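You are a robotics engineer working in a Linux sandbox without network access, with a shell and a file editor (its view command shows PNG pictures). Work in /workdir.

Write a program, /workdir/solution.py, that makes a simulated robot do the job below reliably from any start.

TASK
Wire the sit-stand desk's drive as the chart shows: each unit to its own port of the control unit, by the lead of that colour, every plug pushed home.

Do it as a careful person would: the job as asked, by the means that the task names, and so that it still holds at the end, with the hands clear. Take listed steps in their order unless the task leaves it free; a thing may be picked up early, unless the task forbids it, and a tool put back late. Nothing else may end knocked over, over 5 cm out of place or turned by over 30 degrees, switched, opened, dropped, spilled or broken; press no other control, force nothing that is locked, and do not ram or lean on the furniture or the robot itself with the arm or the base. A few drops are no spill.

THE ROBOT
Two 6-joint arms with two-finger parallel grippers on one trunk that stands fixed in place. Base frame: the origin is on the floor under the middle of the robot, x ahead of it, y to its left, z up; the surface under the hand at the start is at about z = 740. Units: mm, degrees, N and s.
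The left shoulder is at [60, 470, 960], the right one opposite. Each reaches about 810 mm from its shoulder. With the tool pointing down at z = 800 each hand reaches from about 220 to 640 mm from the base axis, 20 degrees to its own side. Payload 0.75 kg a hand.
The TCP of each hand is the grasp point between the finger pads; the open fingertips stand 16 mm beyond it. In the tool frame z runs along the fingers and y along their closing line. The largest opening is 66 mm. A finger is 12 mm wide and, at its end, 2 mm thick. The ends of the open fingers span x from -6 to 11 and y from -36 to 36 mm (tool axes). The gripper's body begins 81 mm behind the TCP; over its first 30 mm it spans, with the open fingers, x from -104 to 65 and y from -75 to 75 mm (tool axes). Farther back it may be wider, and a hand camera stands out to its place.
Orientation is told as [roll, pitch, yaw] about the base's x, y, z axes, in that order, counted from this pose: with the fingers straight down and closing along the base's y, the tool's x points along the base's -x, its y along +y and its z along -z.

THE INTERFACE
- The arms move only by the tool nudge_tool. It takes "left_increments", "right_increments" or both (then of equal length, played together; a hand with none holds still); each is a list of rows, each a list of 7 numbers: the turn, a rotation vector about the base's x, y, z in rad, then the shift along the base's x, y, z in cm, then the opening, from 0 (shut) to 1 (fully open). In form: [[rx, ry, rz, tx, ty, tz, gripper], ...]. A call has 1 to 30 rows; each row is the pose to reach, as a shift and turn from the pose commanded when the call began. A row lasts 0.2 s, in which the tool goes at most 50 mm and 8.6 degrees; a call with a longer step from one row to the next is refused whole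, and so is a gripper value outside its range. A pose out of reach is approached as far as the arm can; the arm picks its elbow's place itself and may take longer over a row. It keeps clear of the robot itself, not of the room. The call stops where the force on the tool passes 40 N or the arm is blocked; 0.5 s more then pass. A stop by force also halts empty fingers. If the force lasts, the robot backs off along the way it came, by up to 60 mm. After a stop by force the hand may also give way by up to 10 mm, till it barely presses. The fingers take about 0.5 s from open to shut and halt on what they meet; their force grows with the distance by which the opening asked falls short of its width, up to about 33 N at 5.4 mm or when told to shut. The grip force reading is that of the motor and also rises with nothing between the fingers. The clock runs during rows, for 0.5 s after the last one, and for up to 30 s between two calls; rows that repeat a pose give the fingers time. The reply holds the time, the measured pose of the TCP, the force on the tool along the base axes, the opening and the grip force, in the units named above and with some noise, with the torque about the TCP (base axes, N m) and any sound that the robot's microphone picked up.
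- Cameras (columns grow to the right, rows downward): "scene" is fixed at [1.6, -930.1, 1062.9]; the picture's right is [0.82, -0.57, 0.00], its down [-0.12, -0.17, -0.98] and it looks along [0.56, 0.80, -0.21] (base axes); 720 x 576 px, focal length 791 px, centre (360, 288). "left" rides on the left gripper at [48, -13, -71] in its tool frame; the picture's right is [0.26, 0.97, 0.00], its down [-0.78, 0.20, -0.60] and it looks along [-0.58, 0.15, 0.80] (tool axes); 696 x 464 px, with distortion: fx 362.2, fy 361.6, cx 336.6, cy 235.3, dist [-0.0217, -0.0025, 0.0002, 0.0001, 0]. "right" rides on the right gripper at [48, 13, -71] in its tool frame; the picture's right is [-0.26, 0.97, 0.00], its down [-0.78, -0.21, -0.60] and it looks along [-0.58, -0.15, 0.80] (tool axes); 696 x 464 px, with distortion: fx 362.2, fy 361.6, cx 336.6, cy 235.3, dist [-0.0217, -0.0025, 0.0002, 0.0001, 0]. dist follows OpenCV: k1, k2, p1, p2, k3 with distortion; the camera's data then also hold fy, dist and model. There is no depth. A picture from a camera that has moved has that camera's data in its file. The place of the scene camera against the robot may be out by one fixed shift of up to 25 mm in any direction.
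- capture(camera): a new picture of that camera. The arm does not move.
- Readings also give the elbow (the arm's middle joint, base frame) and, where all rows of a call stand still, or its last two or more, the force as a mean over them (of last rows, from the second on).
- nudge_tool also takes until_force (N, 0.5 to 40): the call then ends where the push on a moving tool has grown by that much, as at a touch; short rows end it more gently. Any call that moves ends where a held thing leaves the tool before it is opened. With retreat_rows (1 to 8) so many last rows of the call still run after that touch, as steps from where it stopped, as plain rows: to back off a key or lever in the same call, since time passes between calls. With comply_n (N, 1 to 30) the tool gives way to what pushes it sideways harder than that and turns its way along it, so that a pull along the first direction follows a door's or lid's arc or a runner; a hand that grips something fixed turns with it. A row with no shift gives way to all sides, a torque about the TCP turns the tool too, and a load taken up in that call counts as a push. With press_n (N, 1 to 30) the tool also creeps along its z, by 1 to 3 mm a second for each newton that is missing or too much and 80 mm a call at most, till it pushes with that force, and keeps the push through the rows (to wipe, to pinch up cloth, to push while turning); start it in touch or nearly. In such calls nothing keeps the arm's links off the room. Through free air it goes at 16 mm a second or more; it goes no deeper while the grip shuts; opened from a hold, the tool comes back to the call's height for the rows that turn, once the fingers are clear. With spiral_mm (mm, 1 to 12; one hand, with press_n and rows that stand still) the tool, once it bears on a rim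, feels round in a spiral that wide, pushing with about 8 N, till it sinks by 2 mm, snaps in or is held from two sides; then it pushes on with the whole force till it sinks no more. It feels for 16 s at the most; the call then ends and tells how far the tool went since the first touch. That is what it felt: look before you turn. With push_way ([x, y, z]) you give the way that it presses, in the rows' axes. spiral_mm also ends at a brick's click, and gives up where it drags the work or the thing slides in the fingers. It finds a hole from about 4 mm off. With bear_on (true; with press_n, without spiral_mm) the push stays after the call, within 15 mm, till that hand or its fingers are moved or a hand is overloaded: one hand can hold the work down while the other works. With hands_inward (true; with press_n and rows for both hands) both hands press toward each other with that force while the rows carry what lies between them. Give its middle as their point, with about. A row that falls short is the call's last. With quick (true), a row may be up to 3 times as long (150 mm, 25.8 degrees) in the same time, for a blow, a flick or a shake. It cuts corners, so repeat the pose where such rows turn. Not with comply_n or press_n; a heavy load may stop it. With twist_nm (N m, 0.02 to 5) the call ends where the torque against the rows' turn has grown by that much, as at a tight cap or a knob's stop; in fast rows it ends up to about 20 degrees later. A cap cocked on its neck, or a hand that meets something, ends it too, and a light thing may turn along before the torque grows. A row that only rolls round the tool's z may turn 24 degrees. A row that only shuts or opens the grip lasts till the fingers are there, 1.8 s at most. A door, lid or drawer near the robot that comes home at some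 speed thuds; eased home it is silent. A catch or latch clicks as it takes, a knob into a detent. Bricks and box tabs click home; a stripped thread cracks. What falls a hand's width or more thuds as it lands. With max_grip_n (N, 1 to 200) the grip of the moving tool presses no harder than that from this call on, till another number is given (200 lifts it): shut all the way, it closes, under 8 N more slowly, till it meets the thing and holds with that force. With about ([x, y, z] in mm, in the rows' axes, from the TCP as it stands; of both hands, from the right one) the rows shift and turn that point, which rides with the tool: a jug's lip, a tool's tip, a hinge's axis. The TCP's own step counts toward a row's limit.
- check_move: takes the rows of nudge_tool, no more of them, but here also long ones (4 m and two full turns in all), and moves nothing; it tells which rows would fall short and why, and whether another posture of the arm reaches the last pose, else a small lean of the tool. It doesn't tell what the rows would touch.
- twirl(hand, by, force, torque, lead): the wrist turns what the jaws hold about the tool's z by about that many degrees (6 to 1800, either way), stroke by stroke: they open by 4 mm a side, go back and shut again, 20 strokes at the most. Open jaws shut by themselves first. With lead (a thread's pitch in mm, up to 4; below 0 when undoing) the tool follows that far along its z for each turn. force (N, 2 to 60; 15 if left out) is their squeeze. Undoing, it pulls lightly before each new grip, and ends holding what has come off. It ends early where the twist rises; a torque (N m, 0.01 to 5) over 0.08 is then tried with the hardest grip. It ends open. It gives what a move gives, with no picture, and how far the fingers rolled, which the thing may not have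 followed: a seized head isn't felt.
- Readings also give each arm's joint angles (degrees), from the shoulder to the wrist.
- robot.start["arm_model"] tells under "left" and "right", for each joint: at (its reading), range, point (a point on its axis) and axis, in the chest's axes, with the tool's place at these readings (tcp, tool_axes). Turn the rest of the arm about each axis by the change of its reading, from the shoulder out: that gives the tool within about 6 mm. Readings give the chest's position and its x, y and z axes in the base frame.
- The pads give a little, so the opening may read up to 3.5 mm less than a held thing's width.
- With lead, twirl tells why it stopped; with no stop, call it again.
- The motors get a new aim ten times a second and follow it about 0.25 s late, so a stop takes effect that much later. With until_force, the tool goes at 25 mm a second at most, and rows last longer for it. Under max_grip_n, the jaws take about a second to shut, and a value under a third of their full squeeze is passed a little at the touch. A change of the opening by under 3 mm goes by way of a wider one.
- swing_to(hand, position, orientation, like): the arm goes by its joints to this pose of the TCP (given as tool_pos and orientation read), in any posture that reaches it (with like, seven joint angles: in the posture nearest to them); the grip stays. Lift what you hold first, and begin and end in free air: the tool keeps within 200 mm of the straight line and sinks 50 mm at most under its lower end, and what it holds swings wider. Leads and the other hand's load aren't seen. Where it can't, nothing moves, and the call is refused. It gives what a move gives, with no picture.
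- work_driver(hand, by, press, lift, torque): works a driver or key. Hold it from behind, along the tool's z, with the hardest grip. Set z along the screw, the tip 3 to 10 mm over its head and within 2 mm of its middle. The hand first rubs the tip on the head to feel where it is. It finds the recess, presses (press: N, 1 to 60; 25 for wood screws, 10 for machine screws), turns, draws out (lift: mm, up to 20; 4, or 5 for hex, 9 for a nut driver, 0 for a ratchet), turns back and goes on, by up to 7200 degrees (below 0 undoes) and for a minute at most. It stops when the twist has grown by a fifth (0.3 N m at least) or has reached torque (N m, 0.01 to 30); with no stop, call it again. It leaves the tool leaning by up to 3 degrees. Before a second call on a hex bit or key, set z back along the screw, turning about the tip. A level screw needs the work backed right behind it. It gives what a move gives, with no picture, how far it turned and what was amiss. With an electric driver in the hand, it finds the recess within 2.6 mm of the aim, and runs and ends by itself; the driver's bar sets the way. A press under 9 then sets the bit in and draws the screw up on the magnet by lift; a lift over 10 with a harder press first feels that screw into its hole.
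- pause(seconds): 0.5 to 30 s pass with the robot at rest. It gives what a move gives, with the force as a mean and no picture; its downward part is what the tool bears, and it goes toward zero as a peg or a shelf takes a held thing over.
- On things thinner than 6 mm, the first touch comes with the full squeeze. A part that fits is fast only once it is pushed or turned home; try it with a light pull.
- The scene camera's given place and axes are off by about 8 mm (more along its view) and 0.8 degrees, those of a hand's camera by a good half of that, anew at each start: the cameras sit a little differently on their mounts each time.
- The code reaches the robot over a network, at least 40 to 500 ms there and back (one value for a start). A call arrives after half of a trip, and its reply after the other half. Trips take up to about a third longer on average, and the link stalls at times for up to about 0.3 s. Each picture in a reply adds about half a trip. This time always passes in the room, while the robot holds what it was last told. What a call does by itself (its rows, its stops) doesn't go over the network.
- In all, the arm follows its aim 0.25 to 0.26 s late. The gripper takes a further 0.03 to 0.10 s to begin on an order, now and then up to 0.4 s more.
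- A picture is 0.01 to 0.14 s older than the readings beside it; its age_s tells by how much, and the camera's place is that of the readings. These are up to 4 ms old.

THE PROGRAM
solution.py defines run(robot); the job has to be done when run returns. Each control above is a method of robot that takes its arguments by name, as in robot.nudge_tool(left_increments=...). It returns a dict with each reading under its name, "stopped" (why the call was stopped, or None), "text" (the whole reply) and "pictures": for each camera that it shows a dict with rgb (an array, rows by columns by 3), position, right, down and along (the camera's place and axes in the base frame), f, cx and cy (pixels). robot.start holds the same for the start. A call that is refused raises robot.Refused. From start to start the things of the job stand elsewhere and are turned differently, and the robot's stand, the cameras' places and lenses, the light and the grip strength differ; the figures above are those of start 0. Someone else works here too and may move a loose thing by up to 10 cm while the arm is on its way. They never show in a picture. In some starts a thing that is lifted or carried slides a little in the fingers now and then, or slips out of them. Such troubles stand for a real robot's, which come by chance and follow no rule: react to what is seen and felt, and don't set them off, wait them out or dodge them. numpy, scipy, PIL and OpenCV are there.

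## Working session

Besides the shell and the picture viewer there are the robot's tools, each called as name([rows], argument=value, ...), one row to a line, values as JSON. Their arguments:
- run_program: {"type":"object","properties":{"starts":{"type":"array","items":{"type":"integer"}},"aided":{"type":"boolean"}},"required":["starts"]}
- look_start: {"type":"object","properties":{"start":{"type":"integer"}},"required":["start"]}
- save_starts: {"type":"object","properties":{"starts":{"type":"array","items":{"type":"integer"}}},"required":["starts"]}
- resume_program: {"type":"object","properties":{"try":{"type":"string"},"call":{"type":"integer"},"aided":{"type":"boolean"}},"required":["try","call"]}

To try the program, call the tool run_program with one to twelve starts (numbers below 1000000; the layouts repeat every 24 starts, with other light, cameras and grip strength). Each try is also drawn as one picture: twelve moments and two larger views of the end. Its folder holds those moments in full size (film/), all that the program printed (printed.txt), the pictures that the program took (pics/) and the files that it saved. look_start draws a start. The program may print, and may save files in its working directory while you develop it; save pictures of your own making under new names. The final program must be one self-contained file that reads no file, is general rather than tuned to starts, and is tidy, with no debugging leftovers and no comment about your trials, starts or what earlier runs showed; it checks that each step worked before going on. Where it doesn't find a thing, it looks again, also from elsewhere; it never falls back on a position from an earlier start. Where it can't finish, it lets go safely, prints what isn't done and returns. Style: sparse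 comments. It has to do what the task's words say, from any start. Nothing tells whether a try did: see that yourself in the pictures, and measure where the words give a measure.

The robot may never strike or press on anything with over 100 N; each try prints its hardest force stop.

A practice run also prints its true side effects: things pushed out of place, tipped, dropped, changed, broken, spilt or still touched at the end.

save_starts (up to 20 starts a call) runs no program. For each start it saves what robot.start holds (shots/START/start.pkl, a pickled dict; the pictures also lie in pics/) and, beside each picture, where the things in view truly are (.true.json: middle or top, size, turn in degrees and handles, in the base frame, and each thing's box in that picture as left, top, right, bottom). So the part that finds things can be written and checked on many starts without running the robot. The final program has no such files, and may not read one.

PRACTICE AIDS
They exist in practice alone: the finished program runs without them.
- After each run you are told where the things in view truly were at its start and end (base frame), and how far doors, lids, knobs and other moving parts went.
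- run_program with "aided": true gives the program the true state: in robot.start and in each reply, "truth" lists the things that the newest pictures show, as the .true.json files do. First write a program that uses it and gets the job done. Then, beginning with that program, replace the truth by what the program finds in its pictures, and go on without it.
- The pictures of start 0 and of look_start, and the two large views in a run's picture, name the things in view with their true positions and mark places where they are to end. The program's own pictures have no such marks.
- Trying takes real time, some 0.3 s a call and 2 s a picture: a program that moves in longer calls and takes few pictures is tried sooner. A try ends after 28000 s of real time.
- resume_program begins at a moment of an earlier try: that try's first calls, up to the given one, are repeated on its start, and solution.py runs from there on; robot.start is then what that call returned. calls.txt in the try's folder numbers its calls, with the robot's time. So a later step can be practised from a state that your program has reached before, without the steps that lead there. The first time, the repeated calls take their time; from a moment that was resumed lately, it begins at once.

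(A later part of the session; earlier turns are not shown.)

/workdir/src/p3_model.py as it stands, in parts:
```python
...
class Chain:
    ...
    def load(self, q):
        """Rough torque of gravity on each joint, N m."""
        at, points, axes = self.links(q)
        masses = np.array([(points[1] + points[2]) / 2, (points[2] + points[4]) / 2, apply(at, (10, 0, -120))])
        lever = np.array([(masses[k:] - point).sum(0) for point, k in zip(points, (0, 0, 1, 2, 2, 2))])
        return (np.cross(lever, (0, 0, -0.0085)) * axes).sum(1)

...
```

```bash
cd /workdir; cat src/p5_job.py dev/debug_tail.py dev/lib.py dev/mont.py
```

```text
def grip_on(colour, lean):
    """The tool in the frame of a plug that it holds, its fingers leaning forward."""
    axes = euler(pitch=-lean) @ DOWN
    lowest = min((axes @ (point - FINGERTIP))[2] for point in FINGER[1:4])
    return pose(np.array([-16, 0, 1.8 - PLUGS[colour][0][2] / 2 - lowest]) - axes @ FINGERTIP, axes)


def level(colour, plug):
    return lying(colour, *plug[:2, 3], angles(plug)[2])


class End:
    """One end of a lead: where it is to go and where it was last seen."""

    def __init__(self, name, y, colour, owner):
        self.name, self.colour, self.inner = name, colour, name != owner
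        self.socket = pose((0, y, SOCKET_Z))
        self.at, self.home, self.failures = None, False, 0


class Job:
    def __init__(self, robot):
        self.robot, self.belief = robot, Belief(robot.start)
        self.arms = {side: Arm(robot, self.belief, side) for side in SIDES}
        self.ends = [End(*socket) for socket in sockets()]
        self.parked, self.surveys = set(), 0
        for side, arm in self.arms.items():
            arm.study(Picture(robot.start["pictures"][side]))

    def loose(self, colour=None):
        return [end for end in self.ends if not end.home and colour in (None, end.colour)]

    def look(self, arm, held=None):
        return arm.look([(end.colour, end.socket) for end in self.ends if end.home], held)

    def park(self, arm):
        goal = inv(self.belief.base()) @ pose((340, 400 * arm.sign, 1000), DOWN)
        arm.move(shifted(arm.tool, z=max(0, 150 - arm.tool[2, 3])), goal, pace=45)
        self.parked.add(arm.side)

    def use(self, arm):
        for other in self.arms.values():
            if other is not arm and other.side not in self.parked:
                self.park(other)
        self.parked.discard(arm.side)

    def survey(self):
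        back, seen = max(-215, 270 - self.belief.base()[0, 3]), []
        for arm in sorted(self.arms.values(), key=lambda arm: arm.side in self.parked):
            self.use(arm)
            for y in (np.arange(85, 500, 170) + (0, -60, 50)[self.surveys % 3]) * arm.sign:
                view = pose((back, y, 235), euler(pitch=np.degrees((back + 215) / 300)) @ DOWN)
                arm.move(shifted(arm.tool, z=max(0, 130 - arm.tool[2, 3])), view, opening=66, pace=45)
                plan = Plan(self.look(arm))
                for colour in {end.colour for end in self.loose()}:
                    seen += [(fit.share * rating, colour, at) for at, fit, rating in plan.plugs(colour)
                             if fit.share > 0.5 and rating > 1.3]
        self.surveys += 1
        for colour in PLUGS:
            found = []
            for _, _, at in sorted((s for s in seen if s[1] == colour), key=lambda s: -s[0]):
                if all(np.linalg.norm(middle(at) - middle(other)) > 15 for other in found):
                    found.append(at)
            self.assign(self.loose(colour), found[:len(self.loose(colour))])

    def assign(self, ends, found):
        def cost(end, at):
            if end.at is None or end.colour != "black":
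                return ((at[1, 3] - end.socket[1, 3]) / 30) ** 2
            distance = np.linalg.norm(middle(at) - middle(end.at))
            return min(distance, 25) + 0.1 * distance

        costs = np.array([[cost(end, at) for at in found] for end in ends]).reshape(len(ends), len(found))
        for i, j in zip(*linear_sum_assignment(costs)):
            ends[i].at = found[j]
            print("  ", ends[i].name, ends[i].colour, found[j][:3, 3], angles(found[j]))

    def next_end(self):
        """The end to do now, so that plugs that are home cover the loose ones least."""
        todo = [end for end in self.loose() if end.at is not None and end.failures < 5]

        def harm(first, later):
            x, y = middle(later.at)[:2]
            aside = abs(y - first.socket[1, 3])
            cover = np.interp(x, (-190, -120, -70), (0, 0.25, 1)) * np.interp(aside, (30, 60), (1, 0))
            outward = abs(first.socket[1, 3]) > abs(later.socket[1, 3])
            usual = first.inner if first.inner != later.inner else outward == first.inner
            same_side = first.socket[1, 3] * later.socket[1, 3] > 0
            mates = same_side and first.colour == later.colour
            return cover + (not usual) * (0.5 if mates else 0.04 * same_side) + 0.3 * (first.failures > later.failures)

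        harms = {(a, b): harm(a, b) for a in todo for b in todo if a is not b}

        @functools.cache
        def best(rest):
            options = [(sum(harms[a, b] for b in rest if b is not a) + best(tuple(b for b in rest if b is not a))[0], a)
                       for a in rest]
            return min(options, key=lambda option: option[0], default=(0, None))

        return best(tuple(todo))[1]

    def ease(self, arm, goal):
        """How comfortably the arm takes that pose; below 0 it can't."""
        x, y = (self.belief.base() @ goal)[:2, 3] - arm.chain.points[0, :2]
        bearing = -np.degrees(np.arctan2(y, x))
        q = self.belief.joints(arm.side, goal, np.array([bearing, 30, 90, 0, 55, bearing]))
        if q is None or abs(q[3]) > 100:
            return -1
        return min((598 - arm.chain.stretch(q)) / 35, (q[4] - 4) / 16, (165 - abs(q[5])) / 20, 1)

    def choose(self, end):
        options = []
        for arm in self.arms.values():
            for lean in (9, 12, 15, 20, 25, 30, 35, 40):
                grip = grip_on(end.colour, lean)
                ease = min(self.ease(arm, at @ grip) for at in (end.at, shifted(end.socket, 5)))
                if ease > 0:
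                    options.append((ease - abs(lean - 15) / 30, arm.side, lean))
        if not options:
            raise Setback("out of reach")
        _, side, lean = max(options)
        return self.arms[side], lean

    def follow(self, picture, end, reach):
        cov = spread(reach, reach, 0.7, 1.5, 1.5, 2 * reach)
        fit = fit_plug(picture, end.colour, inv(picture.camera) @ level(end.colour, end.at), cov, (9, 6, 4, 3, 2))
        print("follow", round(fit.share, 2), log(inv(level(end.colour, end.at)) @ picture.camera @ fit.at))
        if fit.share < 0.5:
            raise Setback("the plug isn't where it was")
        end.at = picture.camera @ fit.at

    def pick(self, arm, end, lean):
        width, grip = PLUGS[end.colour][0][1], grip_on(end.colour, lean)

        def over(height):
            return shifted(level(end.colour, end.at) @ grip, z=height)

        arm.move(shifted(arm.tool, z=max(0, 130 - arm.tool[2, 3])), over(130), over(100), opening=66)
        near = [(np.linalg.norm(middle(at) - middle(end.at)), at) for at, fit, rating in Plan(self.look(arm)).plugs(end.colour)
                if fit.share > 0.5 and rating > 1.2]
        distance, at = min(near, key=lambda option: option[0], default=(999, None))
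        print("found", distance)
        if distance > (25 if end.colour == "black" else 120):
            raise Setback("the plug isn't where it was")
        end.at = at
        arm.move(over(80), over(55))
        self.follow(self.look(arm), end, 2)
        arm.move(over(35), opening=width + 12)
        arm.move(over(26))
        arm.move(over(18))
        self.follow(self.look(arm), end, 1.5)
        for height in (9, 4, 0):
            arm.move(over(height), pace=5)
        self.look(arm)
        held = inv(arm.tool) @ end.at
        arm.grip(0)
        print("gap", arm.gap, "held", log(grip @ held))
        if not width - 3 < arm.gap < width + 0.5:
            raise Setback("missed the plug")
        held = inv(grip) @ exp(log(grip @ held) * (1, 0, 1, 0, 1, 0))
        self.look(arm, (end.colour, held))
        arm.move(shifted(arm.tool, min(0, -70 - end.at[0, 3]) * 0.3, z=10), pace=5)
        return held

    def check(self, arm, end, held):
        picture = self.look(arm, (end.colour, held))
        tool = inv(self.belief.mount(arm.side))
        near = picture.silhouette(tool, finger_hulls(arm.gap)[2 * (arm.sign < 0):][:2], 1)
        fit = fit_plug(picture, end.colour, tool @ held, spread(0.7, 0.4, 0.7, 0.5, 1, 0.6), covered=near)
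        print("check", round(fit.share, 2), log(inv(tool @ held) @ fit.at))
        return inv(tool) @ fit.at if fit.share > 0.45 else held

    def insert(self, arm, end, first):
        tip, held = PLUGS[end.colour][1][0], first

        def at(x, z=0.0):
            return shifted(end.socket, x, z=z) @ inv(held)

        def miss():
            return log(inv(end.socket) @ arm.tool @ held)

        plug = arm.tool @ held
        arm.move(shifted(arm.tool, min(0, -70 - plug[0, 3]), z=55), at(-tip - 60, 20), at(-tip - 50, 5), at(-tip - 42), pace=20)
        for attempt in range(4):
            for x in (-36, -30):
                arm.move(at(-tip + x), pace=7)
            held = self.check(arm, end, first)
            for x in (-25, -20, -16, -12):
                arm.move(at(-tip + x), pace=7)
            held = self.check(arm, end, first)
            for x in (-8, -5, -2):
                arm.move(at(-tip + x), pace=7)
                print(x, miss(), arm.force)
            force = 0
            for _ in range(20):
                depth = miss()[0]
                ran = arm.push(at(min(depth + 2.2, 2.5)), held, force)
                print("push", force, miss(), arm.force, arm.chain.solve(arm.aim, arm.q) - arm.command(arm.q, arm.way))
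                if arm.snapped or not ran:
                    break
                force += 3 * (miss()[0] - depth < 1.0)
                if force > (27 if miss()[0] > -tip + 3 else 9):
                    break
            done = arm.snapped
            self.look(arm, (end.colour, held))
            if done:
                arm.push(arm.tool, held, 0)
                return
            print("NO SNAP")
            arm.move(shifted(arm.tool, -15), at(-tip - 44), pace=4, free=False)
        raise Setback("the plug won't go in")

    def connect(self, end):
        arm, lean = self.choose(end)
        print("====", end.name, end.colour, arm.side, lean)
        self.use(arm)
        try:
            self.insert(arm, end, self.pick(arm, end, lean))
            end.home = True
        finally:
            arm.grip(PLUGS[end.colour][0][1] + 9)
            arm.move(shifted(arm.tool, -8, z=30), pace=10, free=False)
            arm.move(shifted(arm.tool, -8, z=30), opening=66)
        picture = arm.look()
        fit = fit_plug(picture, end.colour, inv(picture.camera) @ end.socket, spread(3, 1, 1, 2, 2, 2))
        print("seat", fit.share, log(inv(end.socket) @ picture.camera @ fit.at))


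def run(robot):
    job = Job(robot)
    job.survey()
    while end := job.next_end():
        try:
            job.connect(end)
        except Setback as trouble:
            print("trouble", trouble)
            end.failures += 3
            job.survey()
    print("not done:", [end.name for end in job.loose()])


import pickle as _pickle
import traceback as _traceback
np.set_printoptions(suppress=True, precision=2, linewidth=200)
_LOG, _MOVES = [], []


class _Recorder:
    def __init__(self, robot):
        self.robot, self.Refused, self.start = robot, robot.Refused, robot.start
        _LOG.append(("start", {}, self.slim(robot.start)))

    def slim(self, reply):
        out = dict(reply)
        out["pictures"] = {k: {a: b for a, b in v.items() if a != "rgb"} for k, v in reply.get("pictures", {}).items()}
        return out

    def __getattr__(self, name):
        def call(**kw):
            reply = getattr(self.robot, name)(**kw)
            _LOG.append((name, kw, self.slim(reply)))
            if name == "capture":
                print("   [pic %d]" % sum(l[0] == "capture" for l in _LOG), "call", len(_LOG) - 1, kw["camera"])
            else:
                extra = [t for t in reply["text"].split("chest axes")[1].split("\n")[1:] if not t.startswith("stops so")]
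                if extra:
                    print("   !!", len(_LOG) - 1, reply["clock"], extra)
            return reply
        return call


_send, _run = Arm.send, run


def _logged_send(self, commands, openings, **options):
    before = self.q
    ok = _send(self, commands, openings, **options)
    _MOVES.append(dict(side=self.side, u=commands[-1], way=self.way, before=before, q=self.q, lead=self.lead.copy(), call=len(_LOG) - 1,
                       tool=self.tool, base=self.belief.base(), force=self.force, free=self.command(self.q, self.way)))
    return ok


Arm.send = _logged_send
_study, _PICS = Arm.study, []


def _logged_study(self, picture, plugs=(), held=None):
    before = self.tool
    _study(self, picture, plugs, held)
    _PICS.append(dict(n=sum(l[0] == "capture" for l in _LOG), call=len(_LOG) - 1, side=self.side, q=self.q, camera=picture.camera, mount=self.belief.mount(self.side),
                      gap=self.gap, held=held, plugs=list(plugs), jump=log(inv(before) @ self.tool), board=picture.board and (picture.board.share, picture.board.count)))
    if not picture.board or np.abs(_PICS[-1]["jump"][:3]).max() > 1:
        print("   board", _PICS[-1]["board"], _PICS[-1]["jump"])
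    return picture


Arm.study = _logged_study


def run(robot):
    try:
        _run(_Recorder(robot))
    except Exception:
        print(_traceback.format_exc())
    finally:
        _pickle.dump((_LOG, _MOVES, _PICS), open("log.pkl", "wb"))
import glob,os,sys,json,pickle
for f in sorted(glob.glob('/workdir/src/p*.py')): exec(compile(open(f).read(),f,'exec'))
sys.path.insert(0,'/workdir/dev')
from mont import mont
np.set_printoptions(suppress=True,precision=2,linewidth=200)
def shot(f):
    d=json.load(open(f.replace('.png','.json'))); d['rgb']=cv2.imread(f)[...,::-1].copy(); return d
def canvas(pic,gamma=.7): return np.ascontiguousarray((255*(pic.rgb[...,::-1]/255.)**gamma).astype(np.uint8))
def overlay(im,fit,col=(0,255,0),s=1):
    for u in fit.visible()[1]: cv2.circle(im,tuple(np.round((u+.5)*s-.5).astype(int)),1,col,-1) if s>1 else cv2.rectangle(im,tuple(np.round(u).astype(int)),tuple(np.round(u).astype(int)+[1,0]),col)
    return im
def outline(im,mask,col=(255,0,255)):
    cv2.drawContours(im,cv2.findContours(mask,cv2.RETR_LIST,cv2.CHAIN_APPROX_NONE)[0],-1,col,1); return im
def toolpose(r,side): return pose(r[side+'_tool_pos'],euler(*r[side+'_orientation'])@DOWN)
def start_pic(i,side):
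    st=pickle.load(open(f'/workdir/shots/{i}/start.pkl','rb'))
    pic=Picture(st['pictures'][side]); given=inv(toolpose(st,side))@pic.read
    Ad=adjoint(given); cov=Ad@spread(3,3,4,1,1,1)@Ad.T
    f=Fit(pic,finger_shape(st[side+'_finger_gap']),inv(given),cov,'black')
    f.search_outline((12,8,6,4,3,2),cap=.15).refine((4,3,2,2))
    pic.covered=pic.silhouette(f.at,finger_hulls(st[side+'_finger_gap']),4)
    return st,pic,f
def torques(chain,r,side,mean=False):
    at=read_tool(r,side); q=chain.sharpen(at,np.array(r[side+'_joint angles'])[JOINTS]); S=chain.slope(q); R=at[:3,:3]
    F=np.array(r.get(side+'_mean force',r[side+'_contact_force']) if mean else r[side+'_contact_force']); T=np.array(r[side+'_ft_torque'])
    return q,-(S[:3].T@(R.T@F)*180/np.pi/1000+S[3:].T@(R.T@T))
def commands(LOG,side,chain):
    aim=read_tool(LOG[0][2],side); out={}
    for i,(n,k,r) in enumerate(LOG):
        if n=='nudge_tool' and side+'_increments' in k:
            row=np.array(k[side+'_increments'][-1]); aim=pose(aim[:3,3]+10*row[3:6],Rotation.from_rotvec(row[:3]).as_matrix()@aim[:3,:3])
            if r['stopped']: aim=read_tool(r,side)
        if n!='capture': out[i]=chain.solve(aim,np.array(r[side+'_joint angles'])[JOINTS])
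    return out
import cv2,sys,numpy as np
def mont(ims,cols=2,out='/tmp/m0.png',scale=1,labels=None):
    ims=[cv2.imread(x) if isinstance(x,str) else x for x in ims]
    if scale!=1: ims=[cv2.resize(i,None,fx=scale,fy=scale,interpolation=cv2.INTER_AREA if scale<1 else cv2.INTER_CUBIC) for i in ims]
    h=max(i.shape[0] for i in ims); w=max(i.shape[1] for i in ims)
    rows=(len(ims)+cols-1)//cols
    M=np.zeros((rows*h,cols*w,3),np.uint8)
    for k,i in enumerate(ims):
        M[k//cols*h:k//cols*h+i.shape[0],k%cols*w:k%cols*w+i.shape[1]]=i
        if labels: cv2.putText(M,str(labels[k]),(k%cols*w+4,k//cols*h+16),0,0.5,(0,255,0),1)
    cv2.imwrite(out,M)
if __name__=='__main__':
    import os
    mont(sys.argv[3:],int(sys.argv[1]),scale=float(sys.argv[2]),labels=[os.path.basename(x) for x in sys.argv[3:]])
```

```bash
cd /workdir; ls runs runs/012*; grep -n -E "====|trouble|found|NO SNAP|seat" runs/012*/printed.txt | head -80
```

```text
runs:
003_start0
004_start0
005_start0
006_start2
007_start2
008_start0
009_start0
010_start0
011_start2
012_start2

runs/012_start2:
calls.txt
film
film.png
log.pkl
pics
printed.txt
solution.py
25:==== DC red left 15
28:found 0.966348239616991
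55:seat 0.8920884428423885 [ 0.96  0.31 -1.02  0.6   0.49  0.13]
56:==== M1 black left 25
58:found 999
59:trouble the plug isn't where it was
78:==== KEYS blue right 15
81:found 0.6705682494022771
110:seat 0.7803165093724806 [ 0.94 -0.03 -0.97 -0.02  1.29  0.62]
111:==== M2 black right 15
113:found 0.5519441650358607
143:seat 0.5160052085725066 [ 7.22 -0.2   0.57  0.   -0.26  0.68]
144:==== SENSE yellow left 40
146:found 999
147:trouble the plug isn't where it was
162:==== power supply red left 15
164:found 0.9241124465508659
191:seat 0.8587780747394009 [ 0.85  0.36 -0.95  0.07  1.1  -0.01]
192:==== USB white right 20
195:found 0.8594050940557142
222:NO SNAP
224:trouble stopped in row 4 (right hand): the force on the tool passed its limit at 40 N (the readings are from after the stop); the commanded pose is now the measured one
238:==== charge pad white right 15
240:found 3.647249476965148
267:seat 0.7149761388083914 [ 0.45  0.22 -0.19 -0.27 -0.52  0.17]
268:==== keypad blue right 15
270:found 1.5101887866701937
298:seat 0.766702315294737 [ 0.53  0.16 -0.92  0.43  1.95  0.82]
299:==== right column black right 9
301:found 1.8101986611557914
327:seat 0.7843959063938031 [-0.18  0.05 -0.83 -0.16  1.62 -0.14]
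328:==== M1 black left 25
330:found 999
331:trouble the plug isn't where it was
343:==== left column black left 12
345:found 0.8191352456143721
373:seat 0.7070865578654205 [ 0.74  0.52 -1.13  2.84  1.1   0.58]
374:==== USB white right 40
376:found 999
377:trouble the plug isn't where it was
386:==== SENSE yellow left 40
389:found 999
390:trouble the plug isn't where it was
401:==== bump sensor yellow left 15
403:found 0.7207412872690003
431:seat 0.6760935133330522 [ 1.07 -0.39  0.37  0.89 -0.79 -1.02]
```

```bash
cd /workdir; sed -n 1,60p runs/012*/printed.txt | cut -c1-200; sed -n 144,148p runs/012*/printed.txt;  sed -n 192,226p runs/012*/printed.txt | cut -c1-220
```

```text
   board (0.94627693533687, 762) [28.2  10.38 -1.21 -0.25 -0.97  1.27]
   board (0.9709873622312596, 309) [-4.16  0.07  0.42  0.76  1.41 -3.63]
   [pic 1] call 3 left
   board (0.9737771166674898, 650) [ 2.41 -0.22  2.86 -0.08 -0.33  0.32]
   [pic 2] call 5 left
   board (0.8787976926390668, 663) [ 0.01  1.33  0.02 -0.26 -0.06  0.16]
   [pic 3] call 7 left
   board (0.8305449515238112, 307) [-1.28  1.15  0.15 -0.23  0.04 -0.06]
   [pic 4] call 10 right
   [pic 5] call 12 right
   board (0.9255861495799452, 693) [ 1.67 -0.88 -0.53  0.1   0.04 -0.11]
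   [pic 6] call 14 right
   M1 black [-71.59  30.68   6.33] [-0.93  0.39  7.97]
   left column black [-130.55  416.88    6.69] [0.17 0.08 8.86]
   M2 black [-40.47 -35.02   6.42] [  0.52  -0.26 -14.84]
   right column black [-151.49 -411.55    6.43] [  0.04  -0.03 -16.85]
   DC red [-61.83 103.52   4.79] [ 1.76  0.54 -1.62]
   power supply red [-65.76 383.08   4.81] [-2.15  0.47  2.57]
   SENSE yellow [-69.36 163.26   4.88] [ 1.8   0.3  10.93]
   bump sensor yellow [-98.75 318.96   5.3 ] [ 2.23 -0.84  4.56]
   KEYS blue [-100.47  -78.59    4.81] [ 1.61  0.96 -6.39]
   keypad blue [-131.11 -358.88    4.22] [-3.27  2.01 -7.8 ]
   USB white [-135.1  -180.34    5.15] [-0.94 -0.12 27.48]
   charge pad white [ -54.84 -332.33    4.8 ] [-1.33  0.61 27.31]
==== DC red left 15
   [pic 7] call 17 left
   board (0.937352864542003, 439) [-0.11 -2.08 -0.94  0.26 -0.06  0.06]
found 0.966348239616991
   [pic 8] call 19 left
follow 0.8 [ 0.38  0.04 -0.11  1.32 -0.28  0.25]
   [pic 9] call 23 left
follow 0.73 [ 0.88  0.12 -0.14  1.45 -0.36  0.57]
   [pic 10] call 27 left
gap 16.1 held [-1.46  2.25 -1.6   1.56 -0.18 -0.09]
   [pic 11] call 29 left
   [pic 12] call 34 left
check 0.87 [-0.24  0.29  1.32  0.05 -0.64 -0.82]
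   [pic 13] call 39 left
check 0.82 [-0.26  0.33  1.42  0.09 -0.72 -0.66]
-8 [-16.81   0.01   0.95   0.13  -0.16   0.29] [-12.8  12.4   1.4]
-5 [-14.93   0.65  -0.31  -0.06   0.23  -0.15] [-11.4   9.8   3.4]
-2 [-10.24   0.33  -0.41  -0.04   0.14  -0.13] [-13.1  12.5   1.5]
push 0 [-8.1  -0.61  0.34 -0.03  0.23 -0.2 ] [-14.5  12.9   2. ] [ 0.03 -0.14  0.4  -0.29 -0.35  0.4 ]
push 0 [-6.52  0.39 -0.29  0.07  0.34  0.04] [-13.   11.7   2.8] [ 0.05 -0.09  0.19 -0.25 -0.38  0.16]
push 0 [-6.01  0.32 -0.36  0.16  0.24  0.05] [-16.8  15.9   3.8] [-0.08  0.09 -0.21 -0.05 -0.19 -0.09]
push 3 [-4.84  0.45 -0.6   0.17  0.34  0.07] [-20.4  16.5   3.3] [-0.77 -0.25 -0.07 -0.44 -0.68  0.04]
push 3 [-4.21  0.47 -0.38  0.18  0.26  0.17] [-20.9  15.9   2.7] [-0.83 -0.11 -0.33 -0.32 -0.55 -0.19]
push 6 [-3.46 -0.05 -0.52 -0.02  0.35  0.12] [-9.1  2.9  0.9] [-1.54 -0.3  -0.49 -0.86 -0.73 -0.03]
push 9 [-3.07 -0.06 -0.63 -0.02  0.33  0.02] [-17.9   7.5   1. ] [-2.33 -0.37 -0.91 -1.15 -0.87  0.01]
push 12 [-0.46 -0.15 -0.49 -0.11  0.12  0.11] [-25.6  14.5  -1.8] [-2.97 -0.78 -0.63 -1.35 -1.15  0.01]
   !! 51 70.4 ['heard: snap']
push 12 [ 1.88  0.02 -0.65 -0.08 -0.06 -0.08] [-29.4  18.2   0.1] [-3.02 -0.59 -1.08 -1.18 -0.77  0.04]
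   [pic 14] call 52 left
   [pic 15] call 57 left
seat 0.8920884428423885 [ 0.96  0.31 -1.02  0.6   0.49  0.13]
==== M1 black left 25
   [pic 16] call 59 left
found 999
trouble the plug isn't where it was
   [pic 17] call 64 left
==== SENSE yellow left 40
   [pic 41] call 167 left
found 999
trouble the plug isn't where it was
   [pic 42] call 172 left
==== USB white right 20
   [pic 57] call 229 right
   board (0.8246485337703711, 443) [-0.38  1.44 -1.26 -0.22 -0.36 -0.14]
found 0.8594050940557142
   [pic 58] call 231 right
follow 0.72 [ 0.04  0.09  0.33  0.4  -0.13  0.49]
   [pic 59] call 235 right
follow 0.73 [ 0.26 -0.09  0.9   0.59 -0.41  0.28]
   [pic 60] call 239 right
gap 16.1 held [-1.67  0.85  0.35  0.72 -0.2  -0.05]
   [pic 61] call 241 right
   [pic 62] call 246 right
check 0.58 [-0.19 -0.19  0.77  0.07 -0.51 -0.54]
   [pic 63] call 251 right
check 0.58 [-0.23 -0.16  0.8   0.08 -0.55 -0.52]
-8 [-18.65   0.12   0.07  -0.01  -0.21  -0.11] [-13.9 -16.8   2.1]
-5 [-17.3    0.76   0.34  -0.09  -0.11   0.06] [-15.  -18.3   2.6]
-2 [-13.32  -0.3    0.51  -0.08  -0.1    0.06] [-15.8 -17.6   2.2]
push 0 [-12.05   0.81  -0.    -0.07  -0.1    0.07] [-16.  -18.5   2.2] [-0.16  0.03 -0.08  0.17  0.04 -0.15]
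push 0 [-9.86  0.64  0.78 -0.07 -0.09  0.07] [-17.1 -18.6   2.1] [-0.08 -0.06  0.26  0.11 -0.19  0.01]
push 0 [-9.12  0.73  0.06 -0.14 -0.01  0.14] [-16.6 -19.2   3.1] [-0.18  0.07 -0.13  0.11 -0.05 -0.05]
push 3 [-7.82  0.24  0.02 -0.08  0.13  0.27] [-19.5 -19.8   1. ] [-0.91 -0.09 -0.31 -0.44 -0.24  0.28]
push 3 [-6.78  0.65 -0.   -0.14  0.21  0.04] [-18.4 -18.4   2.4] [-0.97 -0.32  0.17 -0.45 -0.66  0.1 ]
push 3 [-6.62  0.74  0.08 -0.14  0.32 -0.06] [-22.1 -21.6   2.1] [-1.03 -0.25  0.07 -0.5  -0.72 -0.03]
push 6 [-5.26  0.41  0.05 -0.14  0.42 -0.26] [-10.9  -5.4   2.9] [-1.78 -0.74  0.56 -0.94 -1.35  0.02]
push 6 [-5.07  0.38 -0.05 -0.12  0.4  -0.35] [-22.6 -18.1   2.6] [-1.87 -0.49  0.02 -0.86 -1.11 -0.25]
push 9 [-4.58  0.28 -0.05 -0.21  0.41 -0.28] [-26.6 -19.2   2.2] [-2.73 -0.76  0.05 -1.16 -1.48 -0.13]
   !! 264 340.8 ['stopped in row 3 (right hand): the force on the tool passed its limit at 40 N (the readings are from after the stop); the commanded pose is now the measured one']
push 12 [-3.85  0.58 -0.03 -0.22  0.31 -0.29] [13.5 16.6  3.7] [ 0.04  0.64  0.73  0.04 -0.16 -0.05]
   [pic 64] call 265 right
NO SNAP
   !! 266 342.7 ['stopped in row 4 (right hand): the force on the tool passed its limit at 40 N (the readings are from after the stop); the commanded pose is now the measured one']
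trouble stopped in row 4 (right hand): the force on the tool passed its limit at 40 N (the readings are from after the stop); the commanded pose is now the measured one
   [pic 65] call 271 right
   [pic 66] call 273 right
```

```bash
cd /workdir; ls runs/012*/pics | grep png | sed -n 1,40p | tr '\n' ' '
```

```text
000_left.png 000_right.png 000_scene.png 004_left.png 007_left.png 009_left.png 013_right.png 016_right.png 018_right.png 022_left.png 025_left.png 029_left.png 034_left.png 036_left.png 042_left.png 048_left.png 064_left.png 070_left.png 072_left.png 079_left.png 081_left.png 084_left.png 088_right.png 090_right.png 093_right.png 095_right.png 098_right.png 102_right.png 107_right.png 109_right.png 115_right.png 120_right.png 137_right.png 143_right.png 146_right.png 148_right.png 152_right.png 157_right.png 159_right.png 165_right.png 
```

```bash
cd /workdir; P=($(ls runs/012*/pics/*.png | grep -v 000_)); python3 dev/mont.py 2 0.9 ${P[6]} ${P[15]} ${P[40]} ${P[56]}
```

```text
(no output)
```

View /tmp/m0.png

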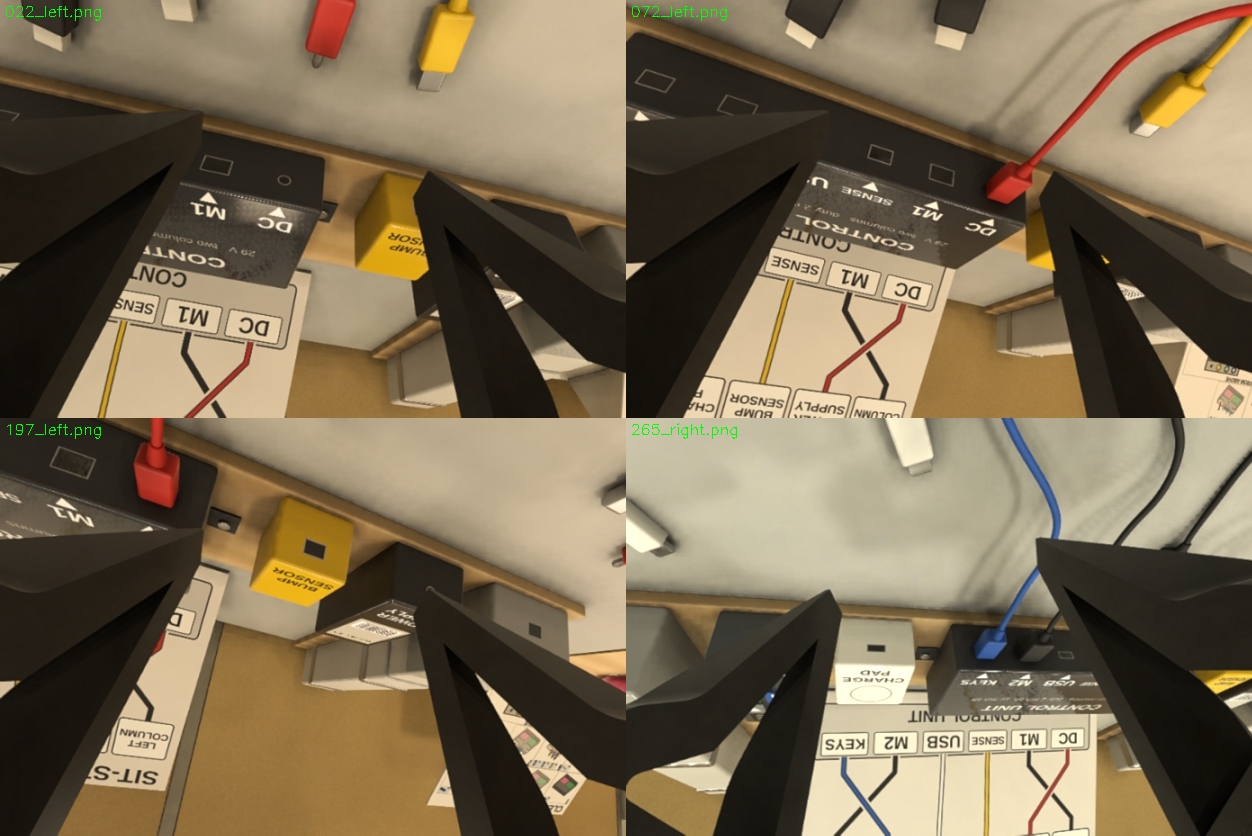

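```bash
cd /workdir; cat dev/layouts.py; ls shots | tr '\n' ' '; ls shots/0 shots/0/pics; python3 -c "
import json;d=json.load(open('/workdir/shots/2/pics/000_scene.true.json'));
print(type(d));
for t in (d if isinstance(d,list) else d.get('things',d)): print(str(t)[:220])
"
```

```text
exec(open('/workdir/dev/lib.py').read())
ims=[]
COL=dict(motor=(0,0,0),red=(0,0,255),yellow=(0,190,220),blue=(255,0,0),white=(150,150,150))
for i in range(24):
    things={}
    for f in glob.glob(f'shots/{i}/pics/*.true.json'):
        d=json.load(open(f)); d=d if isinstance(d,list) else d['things']
        for t in d: things[(t['name'],tuple(t.get('centre',())))]=t
    if i==0: print(set(k[0] for k in things)); print([t for t in things.values() if t['name']=='control unit'])
    cu=[t for t in things.values() if t['name']=='control unit']
    o=np.array(cu[0]['centre'][:2])-(55,0) if cu else None
    if o is None:
        st=pickle.load(open(f'shots/{i}/start.pkl','rb')); b=Belief(st)
        class R: start=st
        for s in SIDES: Arm(R,b,s).study(Picture(st['pictures'][s]))
        o=b.base()[:2,3]
    im=np.full((190,520,3),245,np.uint8); P=lambda p:(int(260-(p[1])/2),int(30-(p[0])/2))
    for y,h,*_ in UNITS.values(): cv2.rectangle(im,P((50,y+h)),P((0,y-h)),(200,200,200),-1)
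    for n,y,c,_ in sockets(): cv2.circle(im,P((4,y)),4,COL[c if c!='black' else 'motor'],-1)
    for t in things.values():
        c=COL.get(t['name'].split()[0])
        if t['name'].endswith('lead'): cv2.polylines(im,[np.array([P(np.array(p[:2])-o) for p in t['corners']])],False,c,1) if 0 else None
        if t['name'].endswith('lead plug'):
            p=np.array(t['centre'][:2])-o; a=np.radians(t['yaw']+90); d=np.array([np.cos(a),np.sin(a)])
            cv2.line(im,P(p-12*d),P(p+20*d),c,7); cv2.line(im,P(p-60*d),P(p),c,1)
    cv2.line(im,P((-275,600)),P((-275,-600)),(0,150,0),1); cv2.putText(im,'%d  %d,%d'%(i,*o),(2,186),0,.45,(0,100,0),1); cv2.rectangle(im,(0,0),(519,189),(0,0,0),1)
    ims.append(im)
mont(ims,3)
0 1 10 11 12 13 14 15 16 17 18 19 2 20 21 22 23 3 4 5 6 7 8 9 shots/0:
pics
start.pkl

shots/0/pics:
000_left.json
000_left.png
000_left.true.json
000_right.json
000_right.png
000_right.true.json
000_scene.json
000_scene.png
000_scene.true.json
<class 'dict'>
{'name': 'motor lead', 'centre': [293.0, 188.0, 742.0], 'corners': [[248.0, 367.0, 742.0], [299.0, 6.0, 742.0], [426.0, 11.0, 748.0], [368.0, 396.0, 748.0]], 'top_z': 748.0, 'box': [212, 278, 355, 358]}
{'name': 'motor lead plug', 'centre': [390.0, 400.0, 748.0], 'size': [20.0, 16.0, 49.0], 'yaw': -81.0, 'tilt': 90, 'foot_top_z': [740.0, 756.0], 'box': [279, 272, 306, 283]}
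{'name': 'motor lead plug', 'centre': [449.0, 14.0, 748.0], 'size': [20.0, 16.0, 49.0], 'yaw': -81.0, 'tilt': 90, 'foot_top_z': [740.0, 756.0], 'box': [354, 333, 390, 349]}
{'name': 'red lead', 'centre': [354.0, 227.0, 743.0], 'corners': [[340.0, 353.0, 742.0], [346.0, 102.0, 742.0], [436.0, 90.0, 746.0], [432.0, 367.0, 746.0]], 'top_z': 746.0, 'box': [261, 281, 350, 334]}
{'name': 'red lead plug', 'centre': [454.0, 368.0, 746.0], 'size': [17.0, 13.0, 48.0], 'yaw': -87.0, 'tilt': 90, 'foot_top_z': [740.0, 753.0], 'box': [316, 276, 341, 285]}
{'name': 'red lead plug', 'centre': [457.0, 89.0, 746.0], 'size': [17.0, 13.0, 48.0], 'yaw': -92.0, 'tilt': 90, 'foot_top_z': [740.0, 753.0], 'box': [349, 319, 381, 331]}
{'name': 'yellow lead', 'centre': [365.0, 214.0, 743.0], 'corners': [[346.0, 284.0, 742.0], [373.0, 142.0, 742.0], [429.0, 141.0, 746.0], [399.0, 301.0, 746.0]], 'top_z': 746.0, 'box': [271, 290, 339, 323]}
{'name': 'yellow lead plug', 'centre': [423.0, 302.0, 746.0], 'size': [17.0, 13.0, 51.0], 'yaw': -87.0, 'tilt': 90, 'foot_top_z': [740.0, 753.0], 'box': [304, 285, 333, 295]}
{'name': 'yellow lead plug', 'centre': [452.0, 145.0, 746.0], 'size': [17.0, 13.0, 51.0], 'yaw': -80.0, 'tilt': 90, 'foot_top_z': [740.0, 753.0], 'box': [338, 309, 370, 321]}
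{'name': 'motor lead', 'centre': [301.0, -197.0, 742.0], 'corners': [[235.0, -368.0, 741.0], [348.0, -414.0, 748.0], [458.0, -41.0, 748.0], [331.0, -16.0, 742.0]], 'top_z': 748.0, 'box': [213, 353, 387, 538]}
{'name': 'motor lead plug', 'centre': [370.0, -421.0, 748.0], 'size': [20.0, 16.0, 49.0], 'yaw': -106.0, 'tilt': 90, 'foot_top_z': [740.0, 756.0], 'box': [374, 514, 439, 547]}
{'name': 'motor lead plug', 'centre': [480.0, -47.0, 748.0], 'size': [20.0, 16.0, 49.0], 'yaw': -106.0, 'tilt': 90, 'foot_top_z': [740.0, 756.0], 'box': [387, 346, 425, 362]}
{'name': 'blue lead', 'centre': [305.0, -221.0, 743.0], 'corners': [[276.0, -347.0, 742.0], [367.0, -368.0, 746.0], [398.0, -89.0, 746.0], [309.0, -89.0, 742.0]], 'top_z': 746.0, 'box': [257, 371, 383, 508]}
{'name': 'blue lead plug', 'centre': [390.0, -371.0, 746.0], 'size': [17.0, 13.0, 51.0], 'yaw': -96.0, 'tilt': 90, 'foot_top_z': [740.0, 753.0], 'box': [382, 482, 444, 507]}
{'name': 'blue lead plug', 'centre': [421.0, -92.0, 746.0], 'size': [17.0, 13.0, 51.0], 'yaw': -97.0, 'tilt': 90, 'foot_top_z': [740.0, 753.0], 'box': [349, 364, 392, 379]}
{'name': 'white lead', 'centre': [358.0, -298.0, 743.0], 'corners': [[309.0, -252.0, 742.0], [416.0, -365.0, 743.0], [446.0, -363.0, 746.0], [367.0, -212.0, 746.0]], 'top_z': 746.0, 'box': [295, 416, 473, 494]}
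```

```bash
cd /workdir; python3 dev/layouts.py >/dev/null; ls -l --time-style=full-iso runs/012*/ runs/011*/ | cut -c24-120; ls -l --time-style=full-iso solution.py src
```

```text
t    4525 1970-01-01 00:00:00.000000000 +0000 calls.txt
t    4096 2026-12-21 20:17:19.816609593 +0000 film
t 1337966 1970-01-01 00:00:00.000000000 +0000 film.png
t  551321 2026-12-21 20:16:57.364608819 +0000 log.pkl
t    4096 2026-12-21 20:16:57.008918318 +0000 pics
t   15039 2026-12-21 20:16:57.344608818 +0000 printed.txt
t   51462 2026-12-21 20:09:01.556329512 +0000 solution.py



t   12108 1970-01-01 00:00:00.000000000 +0000 calls.txt
t    4096 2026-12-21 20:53:19.228684016 +0000 film
t 1357802 1970-01-01 00:00:00.000000000 +0000 film.png
t 1465967 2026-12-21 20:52:49.064682976 +0000 log.pkl
t   12288 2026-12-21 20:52:47.424682919 +0000 pics
t   24304 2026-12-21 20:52:48.968682973 +0000 printed.txt
t   55674 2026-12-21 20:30:06.533306331 +0000 solution.py
-rw-r--r-- 1 agent agent 55674 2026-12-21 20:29:35.600634951 +0000 solution.py

src:
total 56
-rw-r--r-- 1 agent agent 11382 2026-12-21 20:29:35.554937183 +0000 p1_geometry.py
-rw-r--r-- 1 agent agent 16384 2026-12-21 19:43:49.733642124 +0000 p2_vision.py
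-rw-r--r-- 1 agent agent  6976 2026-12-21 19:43:49.733863842 +0000 p3_model.py
-rw-r--r-- 1 agent agent  7609 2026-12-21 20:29:35.541292781 +0000 p4_arm.py
-rw-r--r-- 1 agent agent 10880 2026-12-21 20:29:35.544634949 +0000 p5_job.py
```

View /tmp/m0.png

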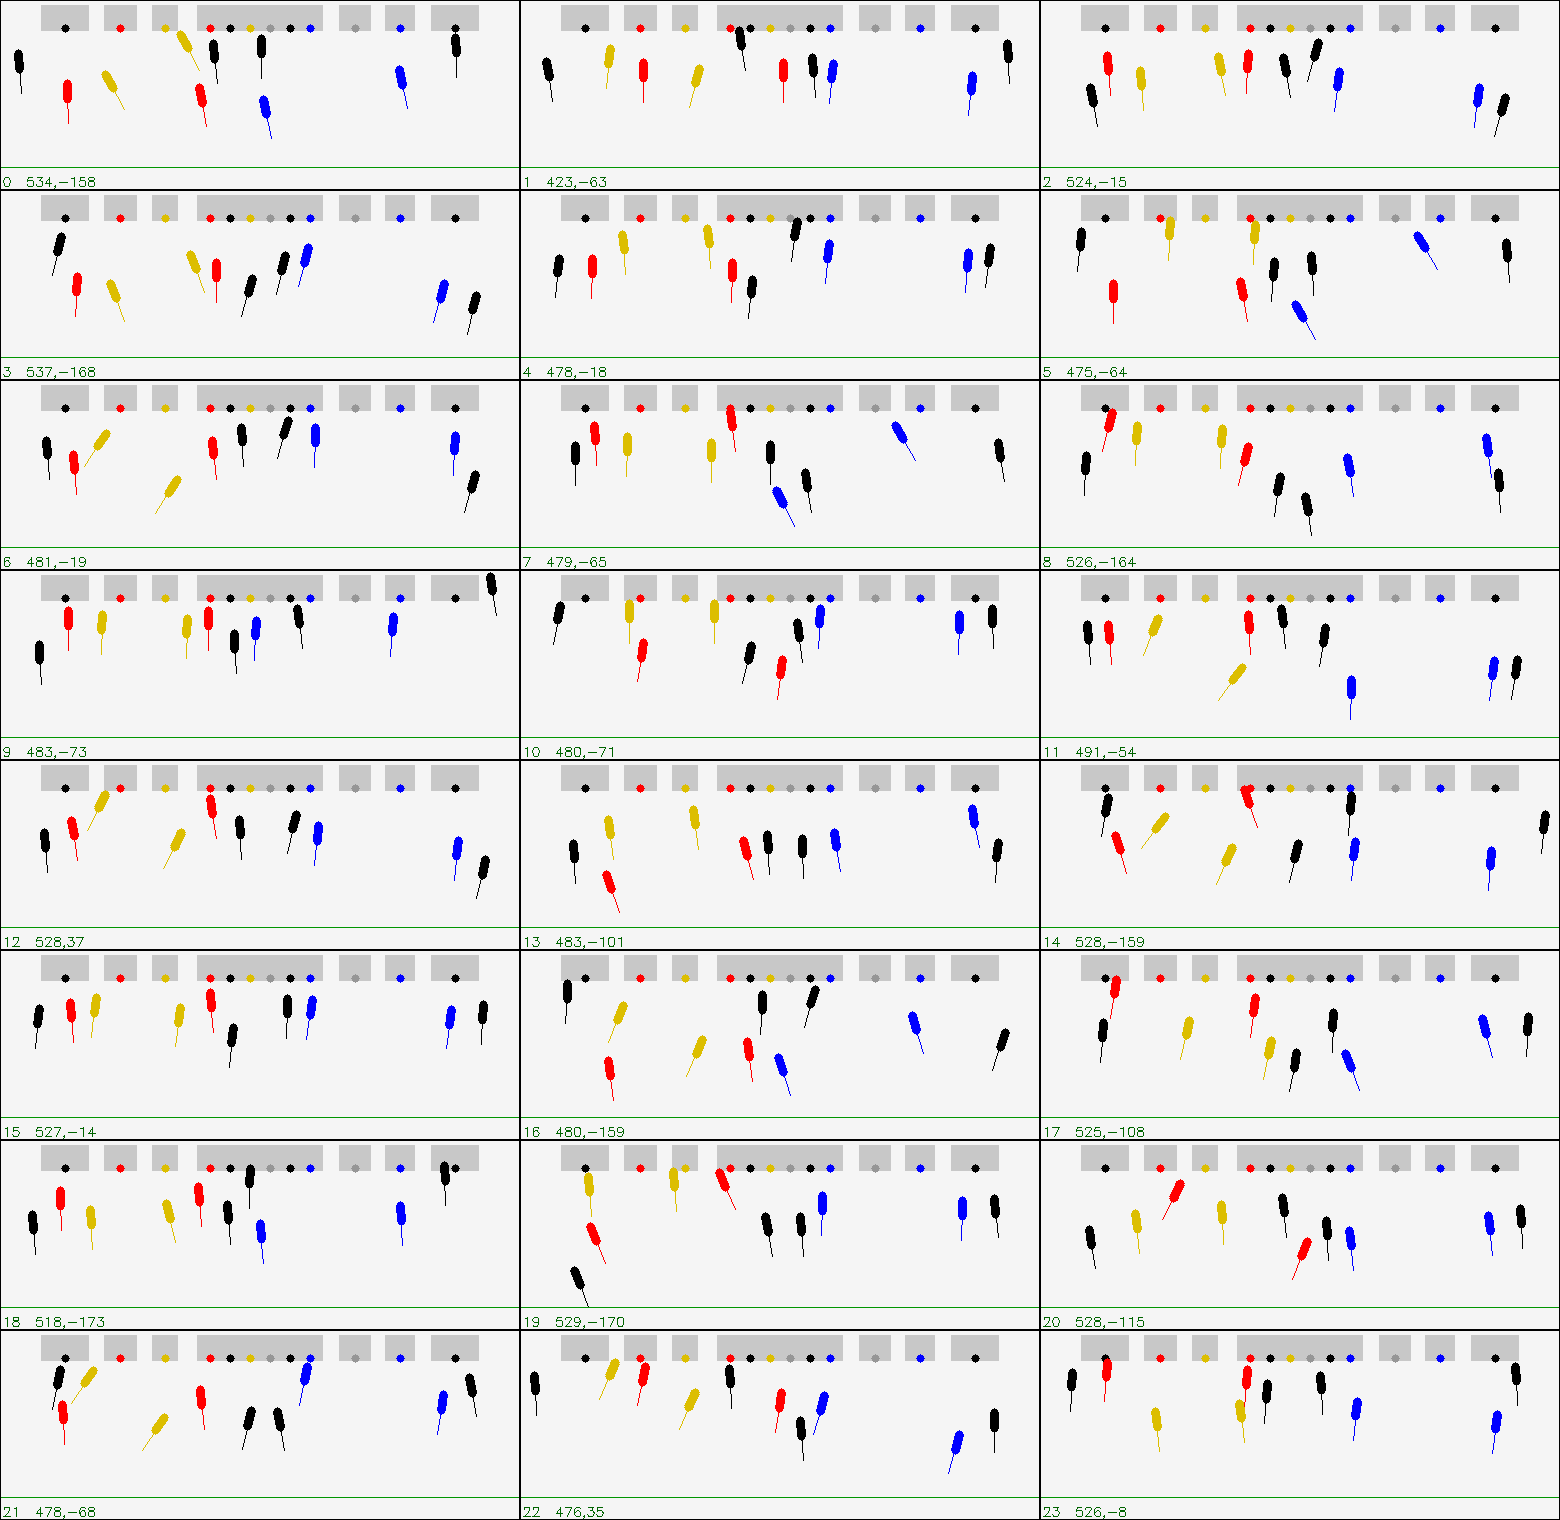

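```bash
cd /workdir; cat > dev/reach.py <<'EOF'
exec(open('/workdir/dev/lib.py').read())
for i in range(24):
    things={}
    for f in glob.glob(f'shots/{i}/pics/*.true.json'):
        d=json.load(open(f)); d=d if isinstance(d,list) else d['things']
        for t in d: things[(t['name'],tuple(t.get('centre',())))]=t
    cu=[t for t in things.values() if t['name']=='control unit']
    if i in (9,2): print(cu)
    if not cu: continue
    o=np.array(cu[0]['centre'][:2])-(55,0)
    for t in things.values():
        if t['name'].endswith('lead plug'):
            p=np.array(t['centre'])-(*o,740)
            if p[0]>-30 or p[2]>9 or t['tilt']!=90: print(i,t['name'],p,t['yaw']+90,t['tilt'])
EOF
python3 dev/reach.py; python3 dev/mont.py 2 1 shots/9/pics/000_scene.png shots/9/pics/000_right.png
```

```text
[]
[]
```

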